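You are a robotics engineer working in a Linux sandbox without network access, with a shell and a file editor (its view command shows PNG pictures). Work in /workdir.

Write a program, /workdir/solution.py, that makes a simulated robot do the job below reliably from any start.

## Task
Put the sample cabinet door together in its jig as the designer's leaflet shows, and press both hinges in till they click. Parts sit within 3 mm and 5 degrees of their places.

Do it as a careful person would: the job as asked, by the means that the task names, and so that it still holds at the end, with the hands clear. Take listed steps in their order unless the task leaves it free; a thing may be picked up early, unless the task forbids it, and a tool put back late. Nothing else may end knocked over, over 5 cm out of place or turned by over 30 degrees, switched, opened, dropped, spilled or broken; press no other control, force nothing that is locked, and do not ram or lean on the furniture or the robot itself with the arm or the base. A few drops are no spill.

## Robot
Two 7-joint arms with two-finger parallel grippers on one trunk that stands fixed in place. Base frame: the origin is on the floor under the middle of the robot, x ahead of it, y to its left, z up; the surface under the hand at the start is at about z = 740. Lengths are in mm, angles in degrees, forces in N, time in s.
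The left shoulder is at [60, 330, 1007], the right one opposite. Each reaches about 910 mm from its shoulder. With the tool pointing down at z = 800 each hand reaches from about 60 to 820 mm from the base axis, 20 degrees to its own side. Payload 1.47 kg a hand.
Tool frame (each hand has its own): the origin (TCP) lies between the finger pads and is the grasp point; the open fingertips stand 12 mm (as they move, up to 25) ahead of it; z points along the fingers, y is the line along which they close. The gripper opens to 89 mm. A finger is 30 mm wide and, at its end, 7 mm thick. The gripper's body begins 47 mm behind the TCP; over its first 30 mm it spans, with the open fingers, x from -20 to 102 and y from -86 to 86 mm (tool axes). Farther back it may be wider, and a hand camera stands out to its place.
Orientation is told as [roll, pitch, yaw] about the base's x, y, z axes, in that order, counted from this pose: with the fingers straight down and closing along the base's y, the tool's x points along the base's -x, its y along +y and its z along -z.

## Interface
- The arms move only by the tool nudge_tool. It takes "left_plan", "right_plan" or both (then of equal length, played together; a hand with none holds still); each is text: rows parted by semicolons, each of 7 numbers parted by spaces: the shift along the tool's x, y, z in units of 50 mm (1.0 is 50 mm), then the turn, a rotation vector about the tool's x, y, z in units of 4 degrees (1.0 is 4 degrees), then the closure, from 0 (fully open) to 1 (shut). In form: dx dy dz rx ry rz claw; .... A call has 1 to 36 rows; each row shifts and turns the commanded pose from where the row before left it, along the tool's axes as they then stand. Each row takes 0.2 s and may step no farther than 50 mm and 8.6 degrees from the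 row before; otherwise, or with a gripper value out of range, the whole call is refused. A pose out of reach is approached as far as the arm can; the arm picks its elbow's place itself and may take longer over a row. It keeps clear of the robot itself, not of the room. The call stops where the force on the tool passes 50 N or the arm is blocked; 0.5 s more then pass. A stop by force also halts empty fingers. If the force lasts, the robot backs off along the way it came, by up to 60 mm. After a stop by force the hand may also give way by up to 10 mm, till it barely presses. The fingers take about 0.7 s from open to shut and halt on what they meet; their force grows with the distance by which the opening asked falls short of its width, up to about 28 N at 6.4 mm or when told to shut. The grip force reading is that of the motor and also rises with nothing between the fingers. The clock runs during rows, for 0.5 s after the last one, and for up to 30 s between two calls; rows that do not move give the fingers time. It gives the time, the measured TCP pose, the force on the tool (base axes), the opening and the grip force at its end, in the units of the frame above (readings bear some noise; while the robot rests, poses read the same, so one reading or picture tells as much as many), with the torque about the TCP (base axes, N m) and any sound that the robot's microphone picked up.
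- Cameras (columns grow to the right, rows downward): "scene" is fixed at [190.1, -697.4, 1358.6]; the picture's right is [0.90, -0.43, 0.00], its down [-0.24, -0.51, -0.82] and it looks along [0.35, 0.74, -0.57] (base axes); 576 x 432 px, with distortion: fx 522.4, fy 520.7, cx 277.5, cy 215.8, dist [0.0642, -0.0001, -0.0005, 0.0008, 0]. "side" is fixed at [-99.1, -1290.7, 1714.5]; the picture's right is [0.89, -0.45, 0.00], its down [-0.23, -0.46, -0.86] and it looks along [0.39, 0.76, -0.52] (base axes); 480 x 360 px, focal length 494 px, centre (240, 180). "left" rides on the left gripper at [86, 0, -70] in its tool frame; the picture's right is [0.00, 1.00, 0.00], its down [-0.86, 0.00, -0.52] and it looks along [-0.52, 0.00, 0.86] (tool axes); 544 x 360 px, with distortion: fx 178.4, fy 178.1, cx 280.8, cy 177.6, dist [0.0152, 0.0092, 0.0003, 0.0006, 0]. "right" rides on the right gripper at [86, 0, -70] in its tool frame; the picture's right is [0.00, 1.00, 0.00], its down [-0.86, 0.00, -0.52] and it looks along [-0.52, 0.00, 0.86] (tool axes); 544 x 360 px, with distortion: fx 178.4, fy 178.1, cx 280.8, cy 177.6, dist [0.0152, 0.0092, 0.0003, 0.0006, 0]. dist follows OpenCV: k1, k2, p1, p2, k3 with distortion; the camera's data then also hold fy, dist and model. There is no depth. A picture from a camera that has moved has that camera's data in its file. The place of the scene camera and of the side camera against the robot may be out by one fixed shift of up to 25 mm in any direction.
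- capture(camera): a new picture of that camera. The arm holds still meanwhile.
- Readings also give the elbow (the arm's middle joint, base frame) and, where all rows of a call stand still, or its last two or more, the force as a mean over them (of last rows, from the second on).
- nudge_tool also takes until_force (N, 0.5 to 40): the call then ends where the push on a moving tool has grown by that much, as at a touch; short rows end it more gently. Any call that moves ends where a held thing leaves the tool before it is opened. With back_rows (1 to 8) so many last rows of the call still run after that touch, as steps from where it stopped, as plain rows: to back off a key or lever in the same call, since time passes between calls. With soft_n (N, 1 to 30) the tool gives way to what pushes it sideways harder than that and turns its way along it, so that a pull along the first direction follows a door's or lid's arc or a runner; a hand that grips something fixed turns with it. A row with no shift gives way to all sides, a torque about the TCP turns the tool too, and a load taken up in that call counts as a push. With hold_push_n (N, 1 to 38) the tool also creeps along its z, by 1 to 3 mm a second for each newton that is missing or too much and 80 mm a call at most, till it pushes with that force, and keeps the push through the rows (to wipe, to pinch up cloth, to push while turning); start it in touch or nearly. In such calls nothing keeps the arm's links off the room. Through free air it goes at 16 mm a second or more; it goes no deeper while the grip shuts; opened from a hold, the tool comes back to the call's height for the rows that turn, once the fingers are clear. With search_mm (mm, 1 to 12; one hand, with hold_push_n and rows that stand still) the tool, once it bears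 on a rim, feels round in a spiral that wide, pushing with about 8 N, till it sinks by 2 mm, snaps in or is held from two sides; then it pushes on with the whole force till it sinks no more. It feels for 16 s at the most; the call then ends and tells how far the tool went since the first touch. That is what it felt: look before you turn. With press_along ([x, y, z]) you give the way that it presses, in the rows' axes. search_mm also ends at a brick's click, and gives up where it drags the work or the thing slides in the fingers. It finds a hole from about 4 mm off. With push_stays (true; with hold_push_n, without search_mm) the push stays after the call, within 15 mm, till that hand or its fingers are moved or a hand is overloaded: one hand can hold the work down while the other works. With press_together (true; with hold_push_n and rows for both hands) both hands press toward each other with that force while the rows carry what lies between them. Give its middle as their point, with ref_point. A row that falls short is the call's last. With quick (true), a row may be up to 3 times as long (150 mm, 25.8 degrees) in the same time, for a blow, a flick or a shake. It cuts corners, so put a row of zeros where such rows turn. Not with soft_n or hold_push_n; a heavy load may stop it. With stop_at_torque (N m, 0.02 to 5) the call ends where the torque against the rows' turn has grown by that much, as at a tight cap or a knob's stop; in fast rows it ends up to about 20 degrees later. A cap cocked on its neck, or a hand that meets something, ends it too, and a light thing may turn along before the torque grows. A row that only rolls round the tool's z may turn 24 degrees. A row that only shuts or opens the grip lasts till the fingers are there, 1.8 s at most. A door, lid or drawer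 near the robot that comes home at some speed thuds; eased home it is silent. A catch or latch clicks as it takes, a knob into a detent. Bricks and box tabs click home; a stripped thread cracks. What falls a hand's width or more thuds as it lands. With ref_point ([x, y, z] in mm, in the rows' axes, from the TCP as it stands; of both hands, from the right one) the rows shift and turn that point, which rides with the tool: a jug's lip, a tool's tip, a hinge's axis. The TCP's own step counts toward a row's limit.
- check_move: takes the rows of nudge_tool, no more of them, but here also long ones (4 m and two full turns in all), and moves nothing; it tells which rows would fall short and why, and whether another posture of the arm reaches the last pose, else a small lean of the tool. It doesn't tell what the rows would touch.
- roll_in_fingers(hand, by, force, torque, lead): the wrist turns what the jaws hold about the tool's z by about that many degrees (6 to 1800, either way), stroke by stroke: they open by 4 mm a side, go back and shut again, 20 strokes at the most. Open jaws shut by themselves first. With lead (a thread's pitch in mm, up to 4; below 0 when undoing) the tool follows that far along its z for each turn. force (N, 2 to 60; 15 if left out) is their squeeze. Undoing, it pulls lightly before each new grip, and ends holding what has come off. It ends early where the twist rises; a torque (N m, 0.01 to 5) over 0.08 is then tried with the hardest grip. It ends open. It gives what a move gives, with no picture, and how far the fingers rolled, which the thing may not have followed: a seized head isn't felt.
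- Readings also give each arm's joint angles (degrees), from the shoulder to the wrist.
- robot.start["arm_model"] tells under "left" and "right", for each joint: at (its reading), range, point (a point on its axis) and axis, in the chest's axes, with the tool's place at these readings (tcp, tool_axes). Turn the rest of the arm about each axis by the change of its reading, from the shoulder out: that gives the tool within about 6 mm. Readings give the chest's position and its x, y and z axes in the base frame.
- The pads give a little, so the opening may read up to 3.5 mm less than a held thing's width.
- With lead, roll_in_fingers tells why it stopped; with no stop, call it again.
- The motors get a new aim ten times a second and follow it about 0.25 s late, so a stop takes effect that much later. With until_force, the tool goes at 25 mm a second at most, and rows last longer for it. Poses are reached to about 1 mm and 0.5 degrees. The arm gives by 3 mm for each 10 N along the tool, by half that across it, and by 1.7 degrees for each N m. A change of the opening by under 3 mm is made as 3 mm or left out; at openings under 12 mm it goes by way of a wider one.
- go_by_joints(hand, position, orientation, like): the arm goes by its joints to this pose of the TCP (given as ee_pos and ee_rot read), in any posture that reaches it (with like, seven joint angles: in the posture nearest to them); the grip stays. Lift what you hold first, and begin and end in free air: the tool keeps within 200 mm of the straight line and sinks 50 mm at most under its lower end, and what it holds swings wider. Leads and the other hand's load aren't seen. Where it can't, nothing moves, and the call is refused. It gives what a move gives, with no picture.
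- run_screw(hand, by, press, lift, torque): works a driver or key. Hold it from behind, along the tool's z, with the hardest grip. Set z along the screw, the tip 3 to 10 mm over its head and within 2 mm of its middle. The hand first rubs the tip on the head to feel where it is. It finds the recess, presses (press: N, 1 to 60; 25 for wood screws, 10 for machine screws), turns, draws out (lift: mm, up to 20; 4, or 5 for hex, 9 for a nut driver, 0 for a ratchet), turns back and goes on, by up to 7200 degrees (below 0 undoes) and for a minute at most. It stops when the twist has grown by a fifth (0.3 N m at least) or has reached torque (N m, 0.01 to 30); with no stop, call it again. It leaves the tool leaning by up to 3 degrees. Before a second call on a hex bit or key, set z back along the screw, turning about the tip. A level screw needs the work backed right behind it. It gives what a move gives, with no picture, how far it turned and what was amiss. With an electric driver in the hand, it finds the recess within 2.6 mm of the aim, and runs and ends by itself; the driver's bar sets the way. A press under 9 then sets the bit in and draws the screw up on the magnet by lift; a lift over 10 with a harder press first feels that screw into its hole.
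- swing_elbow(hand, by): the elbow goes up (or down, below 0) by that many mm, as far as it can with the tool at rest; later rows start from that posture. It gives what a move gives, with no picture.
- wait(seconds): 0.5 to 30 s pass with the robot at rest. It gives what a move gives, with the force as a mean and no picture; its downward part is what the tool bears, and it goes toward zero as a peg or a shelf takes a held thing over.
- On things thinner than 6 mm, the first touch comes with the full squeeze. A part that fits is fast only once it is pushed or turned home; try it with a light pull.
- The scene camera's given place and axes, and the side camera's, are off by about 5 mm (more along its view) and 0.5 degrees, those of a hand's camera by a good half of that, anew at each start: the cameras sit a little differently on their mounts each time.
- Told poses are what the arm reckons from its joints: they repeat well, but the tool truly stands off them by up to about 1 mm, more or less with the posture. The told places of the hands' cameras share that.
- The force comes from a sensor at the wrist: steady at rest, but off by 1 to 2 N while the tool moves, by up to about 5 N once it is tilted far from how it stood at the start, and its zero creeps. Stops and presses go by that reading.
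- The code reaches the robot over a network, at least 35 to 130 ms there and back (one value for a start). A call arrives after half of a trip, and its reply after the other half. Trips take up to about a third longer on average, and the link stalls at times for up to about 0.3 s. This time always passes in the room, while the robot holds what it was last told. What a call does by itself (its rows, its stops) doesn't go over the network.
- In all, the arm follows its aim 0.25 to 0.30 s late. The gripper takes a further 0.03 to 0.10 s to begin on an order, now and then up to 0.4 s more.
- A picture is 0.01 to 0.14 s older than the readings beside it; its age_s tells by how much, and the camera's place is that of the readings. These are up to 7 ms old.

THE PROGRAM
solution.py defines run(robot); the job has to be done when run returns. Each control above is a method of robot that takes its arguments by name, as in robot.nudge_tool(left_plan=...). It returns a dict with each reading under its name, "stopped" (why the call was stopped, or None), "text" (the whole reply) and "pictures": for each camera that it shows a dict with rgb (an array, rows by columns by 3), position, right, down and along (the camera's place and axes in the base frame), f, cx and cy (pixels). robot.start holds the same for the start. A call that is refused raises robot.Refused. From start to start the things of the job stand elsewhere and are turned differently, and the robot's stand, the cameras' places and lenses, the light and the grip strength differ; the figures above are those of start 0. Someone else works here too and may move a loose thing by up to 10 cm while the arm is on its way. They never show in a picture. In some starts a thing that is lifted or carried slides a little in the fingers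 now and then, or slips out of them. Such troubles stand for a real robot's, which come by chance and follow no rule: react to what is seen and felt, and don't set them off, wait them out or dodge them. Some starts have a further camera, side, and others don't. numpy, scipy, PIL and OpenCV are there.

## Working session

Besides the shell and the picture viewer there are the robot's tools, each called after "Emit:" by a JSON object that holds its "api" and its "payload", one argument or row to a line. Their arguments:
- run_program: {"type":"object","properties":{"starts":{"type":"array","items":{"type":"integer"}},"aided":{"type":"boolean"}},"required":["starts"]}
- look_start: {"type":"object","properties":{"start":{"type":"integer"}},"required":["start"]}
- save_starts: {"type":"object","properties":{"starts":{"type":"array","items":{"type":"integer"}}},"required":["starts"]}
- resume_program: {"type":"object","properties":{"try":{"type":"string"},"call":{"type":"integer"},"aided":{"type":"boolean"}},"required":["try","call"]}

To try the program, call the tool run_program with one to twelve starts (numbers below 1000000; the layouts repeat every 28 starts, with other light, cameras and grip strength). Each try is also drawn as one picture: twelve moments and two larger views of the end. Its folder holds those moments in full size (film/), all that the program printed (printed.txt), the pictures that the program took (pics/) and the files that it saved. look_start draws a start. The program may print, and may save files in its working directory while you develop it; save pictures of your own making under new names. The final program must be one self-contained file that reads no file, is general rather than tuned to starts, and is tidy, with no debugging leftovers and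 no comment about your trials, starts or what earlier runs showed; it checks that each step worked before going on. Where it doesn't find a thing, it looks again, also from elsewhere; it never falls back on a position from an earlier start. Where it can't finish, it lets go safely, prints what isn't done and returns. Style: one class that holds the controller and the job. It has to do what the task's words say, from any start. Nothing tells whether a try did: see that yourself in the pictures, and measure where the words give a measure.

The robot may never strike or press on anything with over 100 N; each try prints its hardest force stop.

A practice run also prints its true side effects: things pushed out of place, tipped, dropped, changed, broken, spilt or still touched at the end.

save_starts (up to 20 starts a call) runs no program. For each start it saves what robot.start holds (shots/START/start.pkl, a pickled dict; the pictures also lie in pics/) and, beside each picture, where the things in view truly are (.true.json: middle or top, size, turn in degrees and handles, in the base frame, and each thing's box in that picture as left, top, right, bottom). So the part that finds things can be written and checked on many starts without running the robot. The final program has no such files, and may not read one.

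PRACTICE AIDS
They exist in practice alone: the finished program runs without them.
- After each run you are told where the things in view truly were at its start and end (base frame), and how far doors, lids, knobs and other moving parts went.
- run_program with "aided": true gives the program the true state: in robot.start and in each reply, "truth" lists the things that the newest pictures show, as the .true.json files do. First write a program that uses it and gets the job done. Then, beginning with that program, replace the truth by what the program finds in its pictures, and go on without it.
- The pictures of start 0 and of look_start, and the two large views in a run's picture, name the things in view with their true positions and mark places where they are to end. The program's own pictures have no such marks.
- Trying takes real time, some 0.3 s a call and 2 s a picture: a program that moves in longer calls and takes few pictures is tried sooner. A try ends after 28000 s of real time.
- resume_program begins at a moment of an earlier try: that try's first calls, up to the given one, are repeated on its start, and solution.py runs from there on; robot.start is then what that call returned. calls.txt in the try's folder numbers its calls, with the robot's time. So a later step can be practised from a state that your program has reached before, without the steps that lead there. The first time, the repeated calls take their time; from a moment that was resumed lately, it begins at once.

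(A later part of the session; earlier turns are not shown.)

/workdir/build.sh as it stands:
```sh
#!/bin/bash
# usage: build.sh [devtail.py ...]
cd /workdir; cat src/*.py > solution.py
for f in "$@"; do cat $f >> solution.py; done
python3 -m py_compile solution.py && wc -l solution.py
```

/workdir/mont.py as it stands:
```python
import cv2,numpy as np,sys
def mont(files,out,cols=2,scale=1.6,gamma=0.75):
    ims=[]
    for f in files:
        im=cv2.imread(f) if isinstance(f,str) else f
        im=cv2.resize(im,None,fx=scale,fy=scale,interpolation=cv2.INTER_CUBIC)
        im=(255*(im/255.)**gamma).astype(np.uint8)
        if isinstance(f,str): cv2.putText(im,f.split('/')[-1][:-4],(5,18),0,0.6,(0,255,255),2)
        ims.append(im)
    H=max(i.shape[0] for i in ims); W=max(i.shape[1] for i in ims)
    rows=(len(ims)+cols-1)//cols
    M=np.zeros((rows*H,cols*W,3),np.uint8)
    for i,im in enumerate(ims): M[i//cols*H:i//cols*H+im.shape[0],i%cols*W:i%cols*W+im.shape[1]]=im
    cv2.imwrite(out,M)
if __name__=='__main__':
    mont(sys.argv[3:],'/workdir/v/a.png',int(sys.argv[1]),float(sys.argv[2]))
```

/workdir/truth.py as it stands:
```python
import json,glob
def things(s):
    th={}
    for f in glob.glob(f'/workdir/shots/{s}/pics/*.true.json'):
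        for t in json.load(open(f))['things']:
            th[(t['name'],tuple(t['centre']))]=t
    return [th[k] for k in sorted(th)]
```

```bash
cd /workdir && cat src/p_job.py src/q_hands.py src/r_job.py dev/log.py dev/resume.py rs.sh tr.sh
```

```text
    def take_stock(self, views):
        """Finds all the parts in the views; what was learnt of those that have not moved is kept."""
        known, self.views = self.parts, views
        gone = [part.seat.step for part in known if part.seat and part.shape.name in (RAIL.name, STILE.name)
                and not self.shows(part, views)]
        self.parts = [part for part in known if part.seat and part.seat.step < min(gone, default=99)]
        for seat in self.open_seats() if known else ():
            self.add_part(seat.shape, self.look_in_seat(seat, views), known)
        for shape in (STILE, SLAT, RAIL, HINGE):
            expected = [part.pose for part in known if part.shape is shape]
            for frame in find_parts(views, shape, self.missing(shape), self.jig, self.screens(),
                                    expected or self.jig @ RACK_PLACES[:6 * (shape is SLAT)]):
                self.add_part(shape, frame, known)
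        for part in self.parts:
            self.study(part, views)
        self.note("stock", [(part.shape.name, part.pose[:3, 3].round(), part.signs) for part in self.parts if not part.seat])

    def add_part(self, shape, frame, known):
        if frame is not None:
            signs = [part.signs for part in known if part.shape is shape
                     and np.all(np.less(apart(part.pose, frame), (5, 10)))]
            self.parts.append(SimpleNamespace(
                shape=shape, pose=lying_flat(frame, self.jig) if shape is HINGE else frame,
                views=nearest_views(self.views, frame[:3, 3], 3), signs=sum(signs[:1], np.zeros(2)),
                hand=None, grip=None, seat=None, pressed=False))

    def missing(self, shape):
        return sum(seat.shape is shape for seat in SEATS) - sum(part.shape is shape for part in self.parts)

    def open_seats(self):
        """The empty seats of the first step that is not finished."""
        filled = {part.seat.name for part in self.parts if part.seat}
        empty = [seat for seat in SEATS if seat.name not in filled]
        return [seat for seat in empty if seat.step == empty[0].step]

    def study(self, part, views):
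        """Adds up what the views tell of the part's colour, its grooves or its screw."""
        screens = self.screens(without=part)
        if part.shape is SLAT:
            teal = usual(warmth(body_colour(views, SLAT, part.pose, screens))) < TEAL
            part.signs += (-1, 1)[int(teal)]
        elif part.shape is not STILE:
            signs = groove_signs if part.shape is RAIL else screw_signs
            part.signs += sum(signs(view, part.pose, screens) for view in views)

    def reading_of(self, part):
        """The part's kind, the turn that sets its frame the right way round, and how sure that is."""
        if part.shape is SLAT:
            return "teal" if part.signs[0] > 0 else "cream", np.eye(4), np.inf
        if part.shape is STILE:
            return "stile", np.eye(4), np.inf
        if part.shape is HINGE:
            return "hinge", turn(Y, 180 * (part.signs[0] > part.signs[1])), 0.6 * np.ptp(part.signs)
        rails = [other for other in self.parts if other.shape is RAIL and other is not part]
        signs = [part.signs] + [rail.signs for rail in rails] + [np.zeros(2)] * (2 - len(rails))
        grooves = np.array([(1, 1), (-1, 1), (1, -1)]) / 2
        scores = np.full(3, -np.inf)
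        for kinds in itertools.product(range(3), repeat=3):
            if kinds.count(0) == 1:
                scores[kinds[0]] = max(scores[kinds[0]], (grooves[list(kinds)] * signs).sum())
        best = scores.argmax()
        return "end" if best else "middle", turn(Z, 180 * (best == 2)), np.ptp(np.sort(scores)[1:])

    def examine(self, part):
        """Looks at a rail's sides or a hinge's ends till it is clear which is which."""
        for index in np.tile(np.argsort(np.abs(part.signs)), 2):
            if self.reading_of(part)[2] > CERTAIN:
                break
            side = 2 * index - 1
            if part.shape is RAIL:
                points, normal = [(x, side * 23, z) for x in (-5, 5) for z in (-30, 0, 30)], side * Y
            else:
                points, normal = [(x, y, side * 17) for x in (-3, 3) for y in (-3, 3)], side * Z
            view = self.look_from(apply(part.pose, points), part.pose[:3, :3] @ normal + 0.8 * Z)
            if view is not None:
                frame, score = self.refit(part, part.views + [view], (1.5, 2))
                if score > LIKELY:
                    part.pose, part.views = frame, part.views + [view]
                    self.study(part, [view])
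                self.note("examine", side, score, part.signs, view=view, part=part, frame=frame)

    # ---- handling

    def holding(self, plan):
        return plan.width - 5 < self.opening(plan.hand) < plan.width + 2.5

    def held_pose(self, part):
        return self.tool(part.hand) @ part.grip

    def go_near(self, hand, target, joints):
        """Travels to the target in the posture that is nearest to these joints."""
        joints, arrived = solve_joints(self.arms[hand], target[None], joints[None])
        return arrived[0] and self.travel(hand, joints[0])

    def carry(self, part, frame, step=10.0, **options):
        """Moves the held part straight to this pose; tells if the call stopped."""
        return self.slide(part.hand, frame @ inverse(part.grip), step, **options)

    def pick(self, plan):
        """Takes hold of the part and lifts it; tells if that worked."""
        hand, part, grasp, views = plan.hand, plan.part, plan.grasp, []
        self.take_turn(hand)
        self.set_opening(hand, plan.opening)
        if not self.go_near(hand, grasp @ shift(z=-APPROACH), plan.pick_joints):
            return False
        for back in (APPROACH / 2, 0):
            views.append(self.snap(hand))
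            frame, score = self.refit(part, views, (2, 2.5))
            yaw = np.degrees(part.pose[:3, :3] @ twist_between(part.pose, frame)[3:])[2]
            self.note("pick", back, score, frame[:3, 3] - part.pose[:3, 3], yaw, view=views[-1], part=part, frame=frame)
            grasp = pose(frame[:3, 3]) @ turn(Z, yaw) @ pose(-part.pose[:3, 3]) @ plan.grasp
            if score < 0.45 or self.slide(hand, grasp @ shift(z=-back), 4, until_force=6):
                return False
        self.set_opening(hand, 0)
        if not self.holding(plan):
            self.set_opening(hand, plan.opening)
            return False
        part.hand, part.grip, self.held[hand] = hand, plan.grip, part
        plan.grasp = self.aim(hand)
        return not self.slide(hand, shift(z=LIFT) @ plan.grasp, 5, until_force=12) and self.holding(plan)

    def line_up(self, plan):
        """Brings the part over its goal and gives the goal as the camera sees it there, or None."""
        hand, part, goal = plan.hand, plan.part, plan.goal
        frame, views = goal.frame, []
        if not self.go_near(hand, shift(z=goal.depth + HOVER) @ frame @ inverse(part.grip), plan.place_joints):
            return None
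        for height in (HOVER / 3, 4):
            views.append(self.snap(hand))
            if not self.check_grip(part, views[-1]):
                return None
            if goal.seat is not None:
                jig = self.sight(goal.seat, views)
                if jig is None:
                    return None
                frame = jig @ inverse(self.jig) @ goal.frame
            gaps = box_gaps(frame @ inverse(part.grip) @ gripper_boxes(plan.width),
                            (goal.depth + height) * Z, self.obstacles())
            if gaps.min() < 0.5 or self.carry(part, shift(z=goal.depth + height) @ frame, 4, until_force=6):
                return None
        return frame

    def feel_down(self, plan, frame):
        """Lowers the part by feel and gives the height by which it stays short of the frame.

        The hand gives way to side forces; where the part lands on a ledge, it tries beside that.
        """
        hand, part, goal = plan.hand, plan.part, plan.goal
        mouth = goal.depth - (0 if goal.seat is None else goal.seat.lead)
        firm = 3.0 if part.shape is SLAT else 7.0
        rest, dodges = self.force(hand), list(DODGES[part.shape.name] if goal.seat is not None else ())
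        give, dodge, height, left, stalls = np.zeros(3), np.eye(4), mouth - 2, np.inf, 0
        for _ in range(70):
            stopped = self.carry(part, pose(give + height * Z) @ frame @ dodge, 2, until_force=firm + 7)
            if not self.holding(plan):
                return np.inf
            push, left = self.force(hand) - rest, (self.held_pose(part) - frame)[2, 3]
            self.note("feel", height, left, push, give[:2], stopped)
            if left < (3 if push[2] > 2.5 or stopped else 0.5 if goal.short else -3):
                break
            side = push * (1, 1, 0) * (np.abs(push) > 0.7)
            give = (give + (0.35 * side).clip(-0.8, 0.8)).clip(-4, 4)
            if push[2] < firm and not stopped:
                height = max(height - 25, 8) if 10.5 < height < mouth - 6 else height - 2.3
                stalls = 0
            elif side.any() and stalls < 2:
                stalls += 1
            elif dodges:
                self.slide(hand, shift(z=2.5) @ self.tool(hand), 2)
                self.check_grip(part, self.snap(hand), left > mouth + 2 or len(dodges) == 3)
                x, y, yaw = dodges.pop(0)
                height, dodge = (self.held_pose(part) - frame)[2, 3], shift(x, y) @ turn(Z, yaw)
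                self.carry(part, pose(give + height * Z) @ frame @ dodge, 1, until_force=firm + 7)
                height, stalls = left - 2, 0
            else:
                break
        return left

    def let_go(self, plan):
        hand, part = plan.hand, plan.part
        part.pose = self.held_pose(part)
        self.set_opening(hand, plan.width + FINGER_PLAY)
        part.hand = self.held[hand] = None
        self.withdraw(hand)

    def put_back(self, plan):
        """Returns a part that is still in the fingers to where it was taken from, and lets go."""
        hand, part = plan.hand, plan.part
        if self.holding(plan):
            self.withdraw(hand)
            if self.go_near(hand, shift(z=LIFT) @ plan.grasp, plan.pick_joints):
                self.slide(hand, shift(z=-5) @ plan.grasp, 2, until_force=3)
            elif self.holding(plan):
                self.slide(hand, shift(z=-300) @ self.aim(hand), 8, until_force=3)
        self.let_go(plan)

    def press(self, part, goal, force):
        """Pushes the part home with the shut fingers; gives how far above its place it stays."""
        rise = (part.pose - goal.home)[2, 3] + 14
        top = np.r_[part.pose[:2, 3], np.abs((goal.home @ part.shape.solids)[:, 2]).sum(1).max()]
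        obstacles, tip = self.obstacles(without=part), fingertip(0)
        for hand in self.hands_for(top):
            outward = unit(np.cross(top - self.arms[hand].points[0], Z))
            choices = np.array(list(itertools.product((0, 5, 10), range(0, 360, 30))))
            tools = np.array([pose(top) @ turn(outward, lean) @ turn(Z, yaw) @ pose(rotation=TOOL_DOWN)
                              @ shift(z=-tip) for lean, yaw in choices])
            costs = (room_costs(tools, 0, (rise + HOVER) * Z, obstacles) + choices[:, 0] / 2
                     + self.reach_costs(hand, tools, (lambda low: shift(z=rise + HOVER) @ low,))[0])
            if np.isfinite(costs).any():
                self.take_turn(hand)
                self.set_opening(hand, 0)
                index = self.reach_any(hand, shift(z=rise + HOVER) @ tools, costs)
                if index is not None:
                    break
        else:
            return None
        self.slide(hand, shift(z=rise - 8) @ tools[index], 4, until_force=3)
        rest, height, self.clicked = self.force(hand), rise - 8, False
        for _ in range(60):
            push, left = (self.force(hand) - rest)[2], (self.tool(hand) - tools[index])[2, 3]
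            self.note("press", height, left, self.force(hand) - rest)
            if push > force or left < -4 or self.clicked:
                break
            height -= 3
            if self.slide(hand, shift(z=height) @ tools[index], 1.5):
                break
        self.slide(hand, shift(z=rise + HOVER) @ tools[index], 5)
        return left

    # ---- the job

    def goals_for(self, part, seats):
        """Every way round in which the part could be let go in one of the seats."""
        kind, right_way, _ = self.reading_of(part)
        turns = [np.eye(4), turn(Z, 180)] if kind == "middle" else [np.eye(4)]
        shorts = SHORTS.get(part.shape.name, ((0, 0),))
        return [make_goal(self.jig @ seat.frame @ about @ same @ right_way, cost, seat, short)
                for seat in seats if seat.kind == kind
                for about in turns for same in part.shape.symmetries for short, cost in shorts]

    def started_in(self, part, goals):
        """The goal whose seat the part already stands in, the right way round, or None."""
        for goal in goals:
            offset, angle = part.pose[:3, 3] - goal.home[:3, 3], apart(goal.home, part.pose)[1]
            if (np.hypot(*offset[:2]) < 5 and -4 < offset[2] < goal.seat.depth - goal.seat.lead
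                    and angle < (25 if part.shape is HINGE else 8)):
                return goal
        return None

    def move(self, plan):
        """Carries out the plan; tells if the part was let go at its goal."""
        part, goal = plan.part, plan.goal
        reading, left = self.reading_of(part)[:2], np.inf
        if self.pick(plan):
            frame = self.line_up(plan)
            kind, right_way, _ = self.reading_of(part)
            if frame is not None and kind == reading[0] and np.allclose(right_way, reading[1]):
                left = self.feel_down(plan, frame)
        self.note("left", left)
        if left > (goal.depth - goal.seat.lead - 3 if goal.seat else 8):
            if part.hand:
                self.put_back(plan)
            return False
        self.let_go(plan)
        part.pressed, view = False, self.snap(plan.hand)
        if goal.seat is None:
            part.views = [view]
            part.pose, score = self.refit(part, [view], (2, 3))
            self.note("staged", score, view=view, part=part, frame=part.pose)
            return score > 0.4
        if left < 3 and not goal.short:
            part.pose, part.seat = goal.home, goal.seat
            self.note("seated", self.refit(part, [view], (1, 0.7), (3, 2))[1], view=view, part=part, frame=part.pose)
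            return self.shows(part, [view])
        return True

    def push_home(self, part, goal):
        left = self.press(part, goal, PUSHES[part.shape.name])
        self.note("pressed", left)
        part.pressed = True
        if left is None or abs(left) > 2.5 or (part.shape is HINGE and not self.clicked):
            return False
        part.pose, part.seat = goal.home, goal.seat
        return True

    def advance(self, seats):
        """One move toward filling the seats; tells if it went as planned."""
        parts = [part for part in self.parts if not part.seat and self.goals_for(part, seats)]
        for part in parts:
            goal = self.started_in(part, self.goals_for(part, seats))
            if goal and not part.pressed:
                return self.push_home(part, goal)
        plans = [self.direct_plan(part, self.goals_for(part, seats)) for part in parts]
        for index in np.argsort([plan.cost if plan else np.inf for plan in plans]):
            self.examine(parts[index])
            goals = self.goals_for(parts[index], seats)
            plan = goals and self.plan(parts[index], goals)
            if plan:
                self.note("plan", plan.hand, plan.part.shape.name, plan.goal.seat and plan.goal.seat.name, plan.cost, np.array(plan.detail), plan.goal.short, inverse(plan.grip)[:3, 2:].T.ravel(), plan.part.signs)
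                return self.move(plan)
        return False

    def look_again(self):
        """Looks the whole board over after something has not gone as planned."""
        views = self.survey()
        jig = fit_pose(views, JIG, self.jig, self.part_solids(), ((10, 10, 0.5), (0.05, 0.05, 2)))
        for part in self.parts:
            part.pose = jig @ inverse(self.jig) @ part.pose
        self.note("jig moved", twist_between(self.jig, jig))
        self.jig = jig
        self.take_stock(views)

    def build(self):
        """Fills the seats in the leaflet's order, for as long as there is hope."""
        setbacks = 0
        while self.open_seats() and setbacks < MOST_SETBACKS:
            self.mark()
            if not self.advance(self.open_seats()):
                setbacks += 1
                self.note("SETBACK", say=True)
                self.look_again()

    def run(self):
        self.take_stock(self.find_jig())
        self.build()
        self.park(self.working)
        filled = {part.seat.name for part in self.parts if part.seat}
        undone = [seat.name for seat in SEATS if seat.name not in filled]
        print("Not in place: " + ", ".join(undone) if undone else "The door is assembled.")


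def run(robot):
    DoorAssembler(robot).run()


import pickle, time as _time, os as _os
class Tap:
    """dev: logs every call"""
    def __init__(s, robot):
        s.r=robot; s.start=robot.start; s.Refused=robot.Refused; s.n=0; s.f=open('trace.txt','w'); s.t0=_time.time(); s.true=None
    def __getattr__(s,name):
        def call(**kw):
            try: r=getattr(s.r,name)(**kw)
            except s.Refused as x:
                print(f'-- refused {name} {x}',file=s.f,flush=True); raise
            s.n+=1
            if name=='capture': s.true=r.get('truth')
            h=kw.get('hand') or kw.get('camera') or ('left' if 'left_plan' in kw else 'right')
            o={k:v for k,v in kw.items() if not k.endswith('_plan') and k not in('hand','camera','position','orientation','like')}
            if name=='capture': print(f'#{s.n} capture {h}',file=s.f,flush=True)
            else:
                extra=[l for l in r['text'].split('\n') if not l.startswith(('t:','left_','right_','chest','left joints','right joints','stops so far'))]
                print(f"#{s.n} t{r['t']:.0f}/{_time.time()-s.t0:.0f} {name[:5]} {h} {o or ''} p{r[h+'_ee_pos']} F{r[h+'_wrist_force']} M{r[h+'_moment']} o{r[h+'_opening']}",
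                      *( [np.round(r[h+'_joint angles']).astype(int), 'dq %.0f'%np.abs(np.array(kw['like'])-r[h+'_joint angles']).max()] if 'like' in kw else []),*[e[:230] for e in extra],file=s.f,flush=True)
            return r
        return call
def slim(v):
    d=dict(vars(v)); d['image']=np.clip(v.image,0,255).round().astype(np.uint8); return d
np.set_printoptions(suppress=True,precision=2,linewidth=170,legacy='1.25')

def _canvas(v,s=2):
    return cv2.resize(np.clip(v.image[...,::-1]*1.1,0,255).astype(np.uint8),None,fx=s,fy=s,interpolation=cv2.INTER_CUBIC)
def _note(self,*a,view=None,part=None,frame=None,shapes=(),say=False):
    t=' '.join(('%.2f'%x if isinstance(x,(float,np.floating)) else str(x)) for x in a)
    print('   >',t,file=self.robot.f,flush=True)
    if say: print(t)
    if view is not None:
        im=_canvas(view)
        for sh,T in list(shapes)+([(part.shape,frame)] if part is not None else []):
            p,_=sh.outline(apply(inverse(T),view.camera[:3,3])); p=apply(T,p)
            for q in (project(view,p[visible(view,p,np.concatenate([self.screens(part),T@sh.screens]))])+.5)*2-.5:
                cv2.circle(im,(int(round(q[0])),int(round(q[1]))),1,(0,0,255),-1)
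        cv2.putText(im,t[:70],(5,20),0,.6,(0,255,255),2); cv2.imwrite('n%03d_%s.jpg'%(self.robot.n,a[0]),im)
        pickle.dump((slim(view),None if part is None else (part.shape.name,frame),self.screens(part)),open('n%03d_%s.pkl'%(self.robot.n,a[0]),'wb'))
DoorAssembler.note=_note
_SH={s.name:s for s in (RAIL,SLAT,STILE,HINGE)}
_IM={}
def _imfile(o):
    if id(o) not in _IM:
        f=_os.path.abspath('im%03d.npy'%len(_IM)); np.save(f,np.clip(o,0,255).round().astype(np.uint8)); _IM[id(o)]=(f,o)
    return _IM[id(o)][0]
class _P(pickle.Pickler):
    def persistent_id(s,o):
        if isinstance(o,np.ndarray) and o.shape[1:]==(544,3): return ('img',cv2.imencode('.png',np.clip(o,0,255).round().astype(np.uint8))[1].tobytes()) if 0 else ('imf',_imfile(o))
        for k,v in _SH.items():
            if o is v: return ('shape',k)
        for i,v in enumerate(SEATS):
            if o is v: return ('seat',i)
class _U(pickle.Unpickler):
    def persistent_load(s,p): return np.load(p[1]).astype(np.float32) if p[0]=='imf' else _SH[p[1]] if p[0]=='shape' else SEATS[p[1]]
def checkpoint(A,tag='',extra=None):
    d={k:v for k,v in vars(A).items() if k not in('robot','reading','views')}
    if getattr(A.robot,'vid',None) is not A.views:
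        A.robot.vid=A.views; A.robot.vfile=_os.path.abspath('views%03d.pkl'%A.robot.n)
        pickle.dump([slim(v) for v in A.views],open(A.robot.vfile,'wb'))
    d['views']=A.robot.vfile
    with open('ck%03d.pkl'%A.robot.n,'wb') as f: _P(f).dump((d,extra,{k:v for k,v in A.reading.items() if k not in('pictures','truth')}))
    print('== checkpoint',A.robot.n,tag,file=A.robot.f,flush=True)
def restore(robot,path):
    d,extra,reading=_U(open(path,'rb')).load()
    A=DoorAssembler.__new__(DoorAssembler); vars(A).update(d)
    if robot is None: robot=SimpleNamespace(start=reading,Refused=KeyError)
    A.robot=Tap(robot); A.reading=robot.start; A.robot.n=int(path[-7:-4])
    A.views=[SimpleNamespace(**{'paint':None,**v,'image':v['image'].astype(np.float32)}) for v in pickle.load(open(A.views,'rb'))]
    A.robot.vid=A.views; A.robot.vfile=d['views']
    return A,extra
def _truth(self,part,frame):
    T=[t for t in (self.robot.true or []) if part.shape.name in t['name'].replace('hinge stile','stile' if part.shape is HINGE else 'hinge stile')]
    if not T: return ''
    t=min(T,key=lambda t:np.linalg.norm(t['centre']-frame[:3,3])); ext=np.abs((frame@part.shape.solids)[:,2,:3]).sum(1)+(frame@part.shape.solids)[:,2,3]
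    return 'T%s tilt %s/%.0f'%(np.round(t['centre']-frame[:3,3],1),t.get('tilt'),np.degrees(np.arccos(min(1,abs(frame[2,2])))))
DoorAssembler.truth=_truth
DoorAssembler.mark=lambda self: checkpoint(self,[q.name for q in self.open_seats()])
def run(robot):
    DoorAssembler(Tap(robot)).run()
def run(robot):
    A,_=restore(robot,'/workdir/runs/018_start0/ck125.pkl')
    
    A.build(); A.park(A.working); print([s.name for s in A.open_seats()])
#!/bin/bash
# usage: rs.sh rundirprefix call : build a solution that resumes from a checkpoint
d=$(ls -d /workdir/runs/$1*)
cat > /workdir/dev/resume.py <<F
def run(robot):
    A,_=restore(robot,'$d/ck$(printf %03d $2).pkl')
    $3
    A.build(); A.park(A.working); print([s.name for s in A.open_seats()])
F
/workdir/build.sh dev/log.py dev/resume.py
#!/bin/bash
# usage: tr.sh rundir [fromcall] [tocall] : notes only, with call numbers
awk -v a=${2:-0} -v b=${3:-99999} '/^#/{n=substr($1,2)+0; if($0~/stopped|sound|heard/ && $0!~/changed by as much/ && n>=a && n<=b) print substr($0,1,12) substr($0,index($0," o")); next} n>=a && n<=b {print n, $0}' /workdir/runs/$1*/trace.txt | sed 's/   > //; s/  */ /g; s/\[ /[/g; s/array//g' | cut -c1-${W:-170}
```

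```bash
cd /workdir && ./build.sh dev/log.py && cat dv.py && cat t3.py
```

```text
2036 solution.py
# dev helpers: exec'd after src
import glob,pickle,json,time
_src=''.join(open(f).read() for f in sorted(glob.glob('/workdir/src/*.py'))); _src+=open('/workdir/dev/log.py').read(); open('/workdir/v/all.py','w').write(_src); exec(compile(_src,'/workdir/v/all.py','exec'))
from truth import things
from mont import mont
np.set_printoptions(suppress=True,precision=2,linewidth=170,legacy='1.25')
def loadviews(p):
    V=[]
    for d in pickle.load(open(p,'rb')):
        v=SimpleNamespace(**{'paint':None,**d}); v.image=v.image.astype(np.float32); V.append(v)
    return V
def canvas(v,s=2):
    im=cv2.resize(np.clip(v.image[...,::-1]*1.15,0,255).astype(np.uint8),None,fx=s,fy=s,interpolation=cv2.INTER_CUBIC)
    return im
def dots(im,v,pts,s=2,col=(0,0,255),r=0):
    for p in project(v,pts):
        q=(p+.5)*s-.5
        if 0<=q[0]<im.shape[1]-1 and 0<=q[1]<im.shape[0]-1:
            if r: cv2.circle(im,(int(round(q[0])),int(round(q[1]))),r,col,-1)
            else: im[int(round(q[1])),int(round(q[0]))]=col
def drawshape(im,v,shape,T,s=2,col=(0,0,255),solids=NO_BOXES,r=1):
    p,_=shape.outline(apply(inverse(T),v.camera[:3,3])); p=apply(T,p)
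    dots(im,v,p[visible(v,p,np.concatenate([solids,T@shape.screens]))],s,col,r)
def drawboxes(im,v,boxes,s=2,col=(0,0,255),sp=1.5):
    p,_=edge_samples(np.concatenate([box_edges(b) for b in boxes]),sp)
    dots(im,v,p[visible(v,p,np.array(boxes))],s,col)
def crop(im,v,pt,half,s):
    c=((project(v,np.array([pt],float))[0]+.5)*s).astype(int)
    pad=cv2.copyMakeBorder(im,2000,2000,2000,2000,0)
    c=np.clip(c,-1500,3000)
    return pad[c[1]+2000-half:c[1]+2000+half,c[0]+2000-half:c[0]+2000+half]
def tile(ims,out='/workdir/v/a.png',cols=3): mont(ims,out,cols,1,1)
def fitbox(V,J,b,solids=NO_BOXES,reaches=(6,4,3,2,2),top=True,free=(0,1,2,3,5)):
    b=np.array(b,float)
    def samp(b):
        B=box(b[0:2],b[2:4],b[4:6]); E=box_edges(B,top)
        return B,E
    for reach in reaches:
        B,E=samp(b); cnt=[max(1,round(np.linalg.norm(e[1]-e[0])/2.5)) for e in E]
        def pts(b):
            E=samp(b)[1]
            return apply(J,np.concatenate([e[0]+((np.arange(c)+1.5)/(c+2))[:,None]*(e[1]-e[0]) for e,c in zip(E,cnt)]))
        T=np.concatenate([np.tile(unit(e[1]-e[0]),(c,1)) for e,c in zip(E,cnt)])@J[:3,:3].T
        P=pts(b); D=np.stack([(pts(b+0.01*np.eye(6)[k])-P)/0.01 for k in free],-1)
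        rows=[]
        for v in V:
            m=visible(v,P,np.concatenate([solids,[J@B]]))
            if m.sum()<3: continue
            sl,o,w=edge_matches(v,P[m],T[m],reach)
            rows.append((np.einsum('ni,nik->nk',sl,D[m]),o,w))
        A,o,w=map(np.concatenate,zip(*rows))
        b[list(free)]+=robust_step(A,o,w,reach/2,np.zeros(len(free)),np.full(len(free),10.))
    return b
class Fake:
    class Refused(Exception): pass
    def __init__(s,n): s.start=pickle.load(open(f'/workdir/shots/{n}/start.pkl','rb'))
def truejig(s):
    K=[t for t in things(s%28) if t['name']=='knob stile'][0]['centre']; return shift(K[0]+15,K[1],749)
import os
def dataset(s):
    c=f'/workdir/v/cache{s}.pkl'
    V=loadviews(sorted(glob.glob(f'/workdir/runs/0[01][089]_start{s}/views.pkl'))[-1])
    if not os.path.exists(c):
        for v in V: v.camera=v.tool@CAMERA_MOUNT
        pickle.dump(calibrate(V,JIG,truejig(s),NO_BOXES),open(c,'wb'))
    J,C=pickle.load(open(c,'rb'))
    for v in V: v.camera=v.tool@C[v.hand]
    return V,J,C
def truepose(t):
    return pose(t['centre'])@turn(Z,t['yaw'])
def zoomview(v,pt,half,s):
    """a view cropped round a point and enlarged; draw on it with s=1"""
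    c=project(v,np.array([pt],float))[0]
    M=np.array([[s,0,half-s*c[0]],[0,s,half-s*c[1]]])
    w=SimpleNamespace(**vars(v)); w.image=cv2.warpAffine(v.image,M,(2*half,2*half),flags=cv2.INTER_CUBIC)
    w.focal=v.focal*s; w.centre=(v.centre-c)*s+half
    return w,canvas(w,1)
def balanced(s):
    R=sorted(glob.glob(f'/workdir/runs/0[01][09]_start{s}/cal.pkl'))
    if R:
        J,C,_,_=pickle.load(open(R[-1],'rb')); return loadviews(R[-1].replace('cal.pkl','views.pkl')),J,C
    V,J,C=dataset(s)
    for h in HANDS:
        W=[v for v in V if v.hand==h]
        white=usual(colour_samples(W,apply(J,[(x,y,45) for x in (-8,8) for y in range(-190,191,10)]),J@JIG.solids))
        for v in W: v.image=v.image*(200/white).astype(np.float32)
    return V,J,C
def loadnote(p):
    d,pf,scr=pickle.load(open(p,'rb')); v=SimpleNamespace(**{'paint':None,**d}); v.image=v.image.astype(np.float32)
    return v,pf and _SH[pf[0]],pf and pf[1],scr
import time; t0=time.time()
exec(open('dv.py').read())
import sys
SH={'rail':RAIL,'slat':SLAT,'hinge':HINGE,'hinge stile':STILE}
def setup(s):
    A=DoorAssembler(Fake(s)); A.jig=J=balanced(s)[1]; L,P=pickle.load(open(f'v/parts{s}.pkl','rb')); A.leaflet=L@LEAFLET.solids
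    A.parts=[SimpleNamespace(shape=SH[n],pose=r,hand=None,name=t) for n,r,t in P]
    A.reading=dict(A.reading)
    for h in HANDS:
        sg=A.arms[h].sign; T=shift(300,-300*sg,1080)@turn(Z,-90*sg)@pose(rotation=TOOL_DOWN)
        q,c=A.postures(h,[T],A.obstacles()); A.reading[h+'_joint angles']=q[0]; A.reading[h+'_ee_pos']=T[:3,3]; A.reading[h+'_ee_rot']=[0,0,-90*sg]
    return A
def G(frames,depth,ez,cost=0): return [make_goal(f,depth,np.r_[f[:2,3],749+ez],cost) for f in frames]
def best(A,part,goals,hands):
    t0=time.time(); out=A.plan(part,goals)
    if out is None: return 'NONE'
    tp=np.degrees(np.arccos(-out.grasp[2,2])); tg=np.degrees(np.arccos(-(out.goal.frame@inverse(out.grip))[2,2]))
    return '%s%s%s%.0f(%.0f/%.0f)'%(out.hand[0],'*'*int(out.opening>out.width+12.1),'~'*(out.goal.entry is None),out.cost,tp,tg)+(' %s %.1fs'%(np.round(out.detail,1),time.time()-t0)+str(apply(inverse(out.grip),(0,0,0)))+str(out.goal.cost) if VERB else '')
VERB=len(sys.argv)==2
if __name__=='__main__':
  if VERB: print(time.time()-t0,{k:[len(g.tools) for g in v] for k,v in GRIPS.items()})
  for s in map(int,sys.argv[1:]):
    A=setup(s); J=A.jig; R=[]
    of=lambda sh:[p for p in A.parts if p.shape is sh]
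    ys=[0,177.5,-177.5]
    for p in sorted(of(RAIL),key=lambda p:-p.pose[2,3]):
        y=0 if p.name[0]=='m' else ys.pop(1)
        R.append('R'+'|'.join(best(A,p,G([J@shift(0,y,98.5)@turn(Z,a)@turn(Y,b) for b in (0,180) for a in As],18,45),HANDS[::-1]) for As in ([(0,180)] if y==0 else [(0,),(180,)])))
        p.pose=J@shift(0,y,98.5)
    for i,p in enumerate(of(SLAT)):
        f=J@shift(0,88.75*(1,-1,1,-1,-1,1)[i],58+40*(i//2))
        R.append('S'+best(A,p,sum([G([f@shift(z=u),f@shift(z=u)@turn(Z,180)],170-38-40*(i//2)-u,152,u/5) for u in (0,5,10,15,20)],[]),HANDS)); p.pose=f
    p=of(STILE)[0]; f=J@shift(0,0,174.5); R.append('T'+best(A,p,G([f,f@turn(Z,180)],18,170),HANDS)); p.pose=f
    for p in of(HINGE):
        R.append('H'+'|'.join(best(A,p,G([J@shift(0,y,197+9)@turn(Z,a)@turn(Y,b) for y in (-130,130) for a in range(0,360,30)],7,197),HANDS[::-1]) for b in (0,180)))
    print(s,*R,sep='\n' if VERB else ' ',flush=True)
```

Emit:
{"api": "run_program", "payload": {
  "starts": [0,1,4,5],
  "aided": true
}}

```text
start 0: the program ran to its end; ended at 721 s after 451 calls; force stops 0; side effects: none; picture: runs/020_start0/film.png
truly, at the start (base frame, mm): end rail middle [760.0, -153.0, 760.0], turned 153.0 degrees; middle rail middle [749.0, -63.0, 760.0], turned 85.0 degrees; end rail middle [570.0, -304.0, 760.0], turned -171.0 degrees; beadboard slat middle [485.0, 330.0, 769.0], turned -90.0 degrees; beadboard slat middle [593.0, 330.0, 769.0], turned -90.0 degrees; beadboard slat middle [755.0, 330.0, 769.0], turned -90.0 degrees; beadboard slat middle [539.0, 330.0, 769.0], turned -90.0 degrees; beadboard slat middle [647.0, 330.0, 769.0], turned -90.0 degrees; beadboard slat middle [701.0, 330.0, 769.0], turned -90.0 degrees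; hinge stile middle [480.0, -7.0, 771.0], turned -99.0 degrees; barrel hinge middle [677.0, -102.0, 756.0], turned -145.0 degrees; barrel hinge middle [662.0, -266.0, 756.0], turned 55.0 degrees; knob stile middle [600.0, 20.0, 771.0], turned -90.0 degrees; door kit board middle [625.0, 20.0, 756.0], turned -90.0 degrees
truly, at the end (base frame, mm): end rail middle [615.0, 198.0, 847.0], turned -90.0 degrees; middle rail middle [615.0, 20.0, 847.0], turned -90.0 degrees; end rail middle [615.0, -158.0, 847.0], turned 90.0 degrees; beadboard slat middle [615.0, 109.0, 846.0], turned -90.0 degrees; beadboard slat middle [615.0, 108.0, 806.0], turned 90.0 degrees; beadboard slat middle [616.0, 108.0, 886.0], turned 90.0 degrees; beadboard slat middle [616.0, -70.0, 886.0], turned 90.0 degrees; beadboard slat middle [615.0, -68.0, 806.0], turned 90.0 degrees; beadboard slat middle [616.0, -70.0, 846.0], turned -90.0 degrees; hinge stile middle [615.0, 20.0, 923.0], turned -90.0 degrees; barrel hinge middle [615.0, -110.0, 947.0], turned -167.0 degrees; barrel hinge middle [616.0, 150.0, 947.0], turned 169.0 degrees
truly, parts that move: drink can ring pull turns from 0 (shut) to 100 (open) degrees: -0 at the start, -0 to -0 on the way, -0 at the end
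The door is assembled.

start 1: the program ran to its end; ended at 719 s after 489 calls; force stops 0; side effects: none; picture: runs/020_start1/film.png
truly, at the start (base frame, mm): end rail middle [478.0, -377.0, 759.0], turned 55.0 degrees; middle rail middle [745.0, -18.0, 760.0], turned 132.0 degrees; end rail middle [487.0, -189.0, 771.0], turned -119.0 degrees; beadboard slat middle [485.0, 330.0, 769.0], turned -90.0 degrees; beadboard slat middle [593.0, 330.0, 769.0], turned -90.0 degrees; beadboard slat middle [755.0, 330.0, 769.0], turned -90.0 degrees; beadboard slat middle [539.0, 330.0, 769.0], turned -90.0 degrees; beadboard slat middle [647.0, 330.0, 769.0], turned -90.0 degrees; beadboard slat middle [701.0, 330.0, 769.0], turned -90.0 degrees; hinge stile middle [539.0, 32.0, 771.0], turned 89.0 degrees; barrel hinge middle [670.0, -145.0, 756.0], turned 133.0 degrees; barrel hinge middle [452.0, -196.0, 756.0], turned 154.0 degrees; knob stile middle [600.0, 20.0, 771.0], turned -90.0 degrees; door kit board middle [625.0, 20.0, 756.0], turned -90.0 degrees
truly, at the end (base frame, mm): end rail middle [616.0, 198.0, 847.0], turned -90.0 degrees; middle rail middle [616.0, 20.0, 847.0], turned -90.0 degrees; end rail middle [616.0, -157.0, 847.0], turned 90.0 degrees; beadboard slat middle [616.0, 108.0, 846.0], turned -90.0 degrees; beadboard slat middle [616.0, 110.0, 806.0], turned 90.0 degrees; beadboard slat middle [616.0, 109.0, 886.0], turned -90.0 degrees; beadboard slat middle [616.0, -69.0, 886.0], turned -90.0 degrees; beadboard slat middle [616.0, -68.0, 806.0], turned 90.0 degrees; beadboard slat middle [616.0, -69.0, 846.0], turned 90.0 degrees; hinge stile middle [616.0, 20.0, 923.0], turned 90.0 degrees; barrel hinge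 middle [615.0, 150.0, 947.0], turned -163.0 degrees; barrel hinge middle [616.0, -110.0, 947.0], turned 169.0 degrees
truly, parts that move: drink can ring pull turns from 0 (shut) to 100 (open) degrees: -0 at the start, -0 to -0 on the way, -0 at the end
SETBACK
The door is assembled.

start 4: the program ran to its end; ended at 694 s after 452 calls; force stops 0; side effects: none; picture: runs/020_start4/film.png
truly, at the start (base frame, mm): end rail middle [652.0, -324.0, 760.0], turned 75.0 degrees; middle rail middle [679.0, -41.0, 760.0], turned 118.0 degrees; end rail middle [686.0, -243.0, 760.0], turned -144.0 degrees; beadboard slat middle [385.0, 330.0, 769.0], turned -90.0 degrees; beadboard slat middle [493.0, 330.0, 769.0], turned -90.0 degrees; beadboard slat middle [655.0, 330.0, 769.0], turned -90.0 degrees; beadboard slat middle [439.0, 330.0, 769.0], turned -90.0 degrees; beadboard slat middle [547.0, 330.0, 769.0], turned -90.0 degrees; beadboard slat middle [601.0, 330.0, 769.0], turned -90.0 degrees; hinge stile middle [395.0, 20.0, 771.0], turned -89.0 degrees; barrel hinge middle [408.0, -381.0, 747.0], turned 178.0 degrees; barrel hinge middle [599.0, -40.0, 756.0], turned -73.0 degrees; knob stile middle [500.0, 20.0, 771.0], turned -90.0 degrees; door kit board middle [525.0, 20.0, 756.0], turned -90.0 degrees
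truly, at the end (base frame, mm): end rail middle [515.0, -157.0, 847.0], turned 90.0 degrees; middle rail middle [515.0, 21.0, 847.0], turned -91.0 degrees; end rail middle [515.0, 198.0, 847.0], turned -89.0 degrees; beadboard slat middle [403.0, 269.0, 769.0], turned 7.0 degrees; beadboard slat middle [515.0, 109.0, 846.0], turned -90.0 degrees; beadboard slat middle [515.0, 110.0, 806.0], turned 90.0 degrees; beadboard slat middle [515.0, -68.0, 886.0], turned 90.0 degrees; beadboard slat middle [515.0, -67.0, 806.0], turned 90.0 degrees; beadboard slat middle [515.0, -69.0, 846.0], turned 90.0 degrees; hinge stile middle [395.0, 20.0, 771.0], turned -89.0 degrees; barrel hinge middle [408.0, -381.0, 747.0], turned 178.0 degrees; barrel hinge middle [599.0, -40.0, 756.0], turned -73.0 degrees; knob stile middle [500.0, 21.0, 771.0], turned -90.0 degrees
SETBACK
SETBACK
SETBACK
SETBACK
Not in place: the teal slat of row 3, the hinge stile, the left hinge, the right hinge

start 5: the program ran to its end; ended at 337 s after 225 calls; force stops 0; side effects: none; picture: runs/020_start5/film.png
truly, at the start (base frame, mm): end rail middle [380.0, -183.0, 757.0], turned 160.0 degrees; middle rail middle [743.0, -49.0, 760.0], turned 172.0 degrees; end rail middle [710.0, -293.0, 760.0], turned 12.0 degrees; beadboard slat middle [435.0, 330.0, 769.0], turned -90.0 degrees; beadboard slat middle [543.0, 330.0, 769.0], turned -90.0 degrees; beadboard slat middle [705.0, 330.0, 769.0], turned -90.0 degrees; beadboard slat middle [489.0, 330.0, 769.0], turned -90.0 degrees; beadboard slat middle [597.0, 330.0, 769.0], turned -90.0 degrees; beadboard slat middle [651.0, 330.0, 769.0], turned -90.0 degrees; hinge stile middle [445.0, 20.0, 771.0], turned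 -89.0 degrees; barrel hinge middle [676.0, -361.0, 756.0], turned 173.0 degrees; barrel hinge middle [554.0, -368.0, 756.0], turned 21.0 degrees; knob stile middle [550.0, 20.0, 771.0], turned -90.0 degrees; door kit board middle [575.0, 20.0, 756.0], turned -90.0 degrees
truly, at the end (base frame, mm): end rail middle [565.0, 198.0, 847.0], turned -90.0 degrees; middle rail middle [743.0, -49.0, 760.0], turned 172.0 degrees; end rail middle [564.0, -157.0, 847.0], turned 90.0 degrees; beadboard slat middle [435.0, 330.0, 769.0], turned -90.0 degrees; beadboard slat middle [543.0, 330.0, 769.0], turned -90.0 degrees; beadboard slat middle [705.0, 330.0, 769.0], turned -90.0 degrees; beadboard slat middle [489.0, 330.0, 769.0], turned -90.0 degrees; beadboard slat middle [597.0, 330.0, 769.0], turned -90.0 degrees; beadboard slat middle [651.0, 330.0, 769.0], turned -90.0 degrees; hinge stile middle [445.0, 20.0, 771.0], turned -89.0 degrees; barrel hinge middle [676.0, -361.0, 756.0], turned 173.0 degrees; barrel hinge middle [554.0, -368.0, 756.0], turned 21.0 degrees
truly, parts that move: drink can ring pull turns from 0 (shut) to 100 (open) degrees: -0 at the start, -0 to -0 on the way, -0 at the end
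SETBACK
SETBACK
SETBACK
SETBACK
Not in place: the middle rail, the teal slat of row 1, the cream slat of row 1, the teal slat of row 2, the cream slat of row 2, the teal slat of row 3, the cream slat of row 3, the hinge stile, the left hinge, the right hinge
```

```bash
cd /workdir; W=150 ./tr.sh 020_start4 | grep -v feel | tail -60
```

```text
211 sight 0.77 68 [-0.33 0.7 0.04] 0.02
213 grip1 0.47 [0.01 -1.18 0. 0.01 0. -0.01] T[0.2 -1.8 1.3] tilt 1/0
213 sight 0.73 134 [-0.47 0.86 0.05] 0.04
226 left -1.10
229 seated 0.91
229 == checkpoint 229 ['the teal slat of row 2', 'the cream slat of row 2']
229 plan left slat the cream slat of row 2 1.48 [1.47 0. 0.01] 0 [-0. -0. -1. -0. 0. 21.27] [-1. -1.]
232 pick 40.00 0.92 [0.05 -0.7 -0.04] -0.34
234 pick 0 0.95 [-0.23 -0.88 0.21] -0.20
240 grip1 0.79 [-0.12 0.58 0.03 0.04 -0.04 0.12] T[-0.3 -0.1 0.4] tilt 0/0
240 sight 0.81 66 [-0.27 0.65 0.08] 0.04
242 grip1 0.78 [-0.15 0.55 0.06 0.02 0.07 0.09] T[-0.5 -1. -0.3] tilt 0/0
242 sight 0.80 132 [-0.34 0.81 0.17] 0.07
254 left -0.14
257 seated 0.93
257 == checkpoint 257 ['the teal slat of row 2']
257 plan left slat the teal slat of row 2 1.53 [1.47 0.06 0.01] 0 [0. -0. -1. 0. 0. 21.27] [1. 1.]
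260 pick 40.00 0.94 [-0.91 -0.16 0.65] -0.46
262 pick 0 0.96 [-0.56 -0.06 1.19] -0.25
268 grip1 0.38 [-0.03 -0.24 -0.06 0.04 -0.01 -0. ] T[0.2 0.3 -0.7] tilt 0/0
268 sight 0.86 67 [-0.61 0.27 0.09] 0.04
270 grip1 0.37 [-0.11 -0.24 -0.07 -0. -0.02 0.04] T[0.1 -0.9 -0.7] tilt 0/0
270 sight 0.77 132 [-0.4 0.52 0.1 ] 0.04
282 left 0.45
285 seated 1.00
285 == checkpoint 285 ['the teal slat of row 3', 'the cream slat of row 3']
285 plan left slat the cream slat of row 3 1.57 [1.47 0.1 0. ] 0 [-0. -0. -1. -0. 0. 21.27] [-1. -1.]
289 pick 40.00 0.98 [0.35 -0.32 0.04] -0.29
291 pick 0 0.94 [0.31 -0.48 0.81] -0.14
298 grip1 0.79 [-0.16 -0.63 0.02 0.06 -0.05 0.12] T[-0.1 0.1 -0.2] tilt 0/0
298 sight 0.78 68 [-0.48 0.62 0.09] -0.07
300 grip1 0.82 [-0.15 -0.67 0.06 0.05 0.03 0.06] T[-0.3 -0.5 -0.2] tilt 0/0
300 sight 0.74 134 [-0.66 0.68 0.2 ] -0.14
310 left -0.06
313 seated 0.99
313 == checkpoint 313 ['the teal slat of row 3']
313 plan left slat the teal slat of row 3 1.70 [1.47 0.23 0. ] 0 [-0. -0. -1. -0. 0. 21.27] [1. 1.]
317 pick 40.00 0.89 [0.04 -0.62 -0.12] 0.02
319 pick 0 0.86 [-0.07 -0.66 0.18] 0.01
#324 t503/50 o0.0 [9 -6 -1 118 4 84 17] dq 98 heard: thud stopped (left hand): the held thing left the tool; the commanded pose is now the measured on
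324 left inf
326 SETBACK
359 jig moved [0.06 0.01 -0.12 0. 0. -0. ]
359 in seat the teal slat of row 3 0.00
359 stock [('hinge stile', ([395., 20., 772.]), ([0., 0.])), ('slat', ([403., 269., 769.]), ([1., 1.])), ('hinge', ([599., -40., 756.]), ([0., 0.])), 
359 == checkpoint 359 ['the teal slat of row 3']
359 SETBACK
388 jig moved [0.23 -0.07 0.04 -0. 0. -0. ]
388 in seat the teal slat of row 3 0.00
388 stock [('hinge stile', ([395., 20., 772.]), ([0., 0.])), ('slat', ([404., 269., 769.]), ([2., 2.])), ('hinge', ([599., -40., 756.]), ([0., 0.])), 
388 == checkpoint 388 ['the teal slat of row 3']
388 SETBACK
420 jig moved [-0.28 0.04 -0.03 0. -0. 0. ]
420 in seat the teal slat of row 3 0.00
420 stock [('hinge stile', ([395., 20., 772.]), ([0., 0.])), ('slat', ([403., 269., 768.]), ([3., 3.])), ('hinge', ([599., -40., 756.]), ([0., 0.])), 
420 == checkpoint 420 ['the teal slat of row 3']
420 SETBACK
450 jig moved [0.08 -0.06 0.01 0. -0. 0. ]
450 in seat the teal slat of row 3 0.00
450 stock [('hinge stile', ([396., 20., 772.]), ([0., 0.])), ('slat', ([403., 269., 768.]), ([4., 4.])), ('hinge', ([599., -41., 756.]), ([0., 0.])), 
```

```bash
cd /workdir && W=200 ./tr.sh 020_start5 | grep -v feel | tail -40; echo; W=200 ./tr.sh 020_start1 | grep -B8 -A6 SETBACK
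```

```text
35 pick 40.00 0.96 [0.1 0.12 0.91] -0.16
37 pick 0 0.92 [0.1 -0.08 0.31] -0.19
45 grip1 0.77 [0.67 -0.06 -0.01 -0.01 -0.53 -0.01] T[-0.1 -0.4 0.6] tilt 0/1
45 sight 0.94 292 [-0.09 0.16 -0.03] 0.01
47 grip1 0.76 [-0.03 -0.03 0. -0. 0.13 0. ] T[0.2 0.5 0.7] tilt 0/0
47 sight 0.93 585 [-0.22 0.07 0.07] 0.01
56 left -0.20
59 seated 0.76
59 == checkpoint 59 ['the middle rail', 'the left end rail']
67 examine 1 0.92 [-0.44 2. ]
70 examine -1 0.92 [-2.44 2. ]
70 plan right rail the left end rail 3.16 [1.79 1.38 0. ] 0 [1. 0. 0. -14.42 0. -17.83] [-2.44 2. ]
73 pick 40.00 0.94 [0.2 -0.05 0.38] -0.07
75 pick 0 0.95 [0.1 0.05 0.14] -0.04
83 grip1 0.94 [-0.21 -0.08 0.81 0.08 -0.25 0.02] T[0.2 -0.3 0.7] tilt 180/0
83 sight 0.84 148 [-0.78 -0.22 -0.04] 0.01
85 grip1 0.95 [0.19 0.01 0.03 0.03 0.2 0.01] T[0.4 0.5 1.1] tilt 180/0
85 sight 0.84 278 [-0.77 -0.08 -0.09] 0.00
95 left 0.09
98 seated 0.68
98 == checkpoint 98 ['the middle rail']
98 SETBACK
133 jig moved [-0.19 0.15 0.1 0. -0. 0. ]
133 in seat the middle rail 0.00
133 stock [('hinge stile', ([445., 21., 771.]), ([0., 0.])), ('slat', ([435., 331., 768.]), ([2., 2.])), ('slat', ([489., 331., 768.]), ([-2., -2.])), ('slat', ([543., 332., 768.]), ([2., 2.])), ('sla
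133 == checkpoint 133 ['the middle rail']
133 SETBACK
163 jig moved [0.05 -0.23 -0.18 -0. -0. -0. ]
163 in seat the middle rail 0.00
163 stock [('hinge stile', ([445., 21., 771.]), ([0., 0.])), ('slat', ([435., 331., 767.]), ([3., 3.])), ('slat', ([489., 331., 767.]), ([-3., -3.])), ('slat', ([543., 332., 767.]), ([3., 3.])), ('sla
163 == checkpoint 163 ['the middle rail']
163 SETBACK
193 jig moved [0.05 0.05 0.12 0. -0. 0. ]
193 in seat the middle rail 0.00
193 stock [('hinge stile', ([445., 21., 771.]), ([0., 0.])), ('slat', ([435., 332., 767.]), ([4., 4.])), ('slat', ([489., 332., 768.]), ([-4., -4.])), ('slat', ([543., 332., 768.]), ([4., 4.])), ('sla
193 == checkpoint 193 ['the middle rail']
193 SETBACK
223 jig moved [0.01 0.06 -0.02 0. -0. -0. ]
223 in seat the middle rail 0.00
223 stock [('hinge stile', ([445., 21., 771.]), ([0., 0.])), ('slat', ([435., 332., 767.]), ([5., 5.])), ('slat', ([489., 332., 768.]), ([-5., -5.])), ('slat', ([543., 332., 768.]), ([5., 5.])), ('sla

303 feel -3.50 -0.44 [-0.4 0.6 2.3] [-0.59 0. ] False
304 feel -5.80 -0.44 [-0.8 0.6 4.7] [-0.59 0. ] False
304 left -0.44
307 seated 0.98
307 == checkpoint 307 ['the hinge stile']
307 plan left hinge stile the hinge stile 1.95 [1.16 0.79 0. ] 0 [0. -0. -1. 0. 0. 16.86] [0. 0.]
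311 pick 40.00 1.00 [-0.61 0.83 0.69] -0.03
312 left inf
312 SETBACK
349 jig moved [0. 0.06 -0.6 -0. 0. 0. ]
349 in seat the hinge stile 0.00
349 stock [('hinge stile', ([539., 32., 772.]), ([0., 0.])), ('hinge', ([670., -144., 756.]), ([0., 0.])), ('hinge', ([452., -196., 756.]), ([0., 0.]))]
349 == checkpoint 349 ['the hinge stile']
349 plan left hinge stile the hinge stile 2.25 [1.71 0.52 0.02] 0 [-0. -0.34 -0.94 -0. 8.57 23.55] [0. 0.]
355 pick 40.00 1.00 [0.32 -0.13 1.07] -0.13
```

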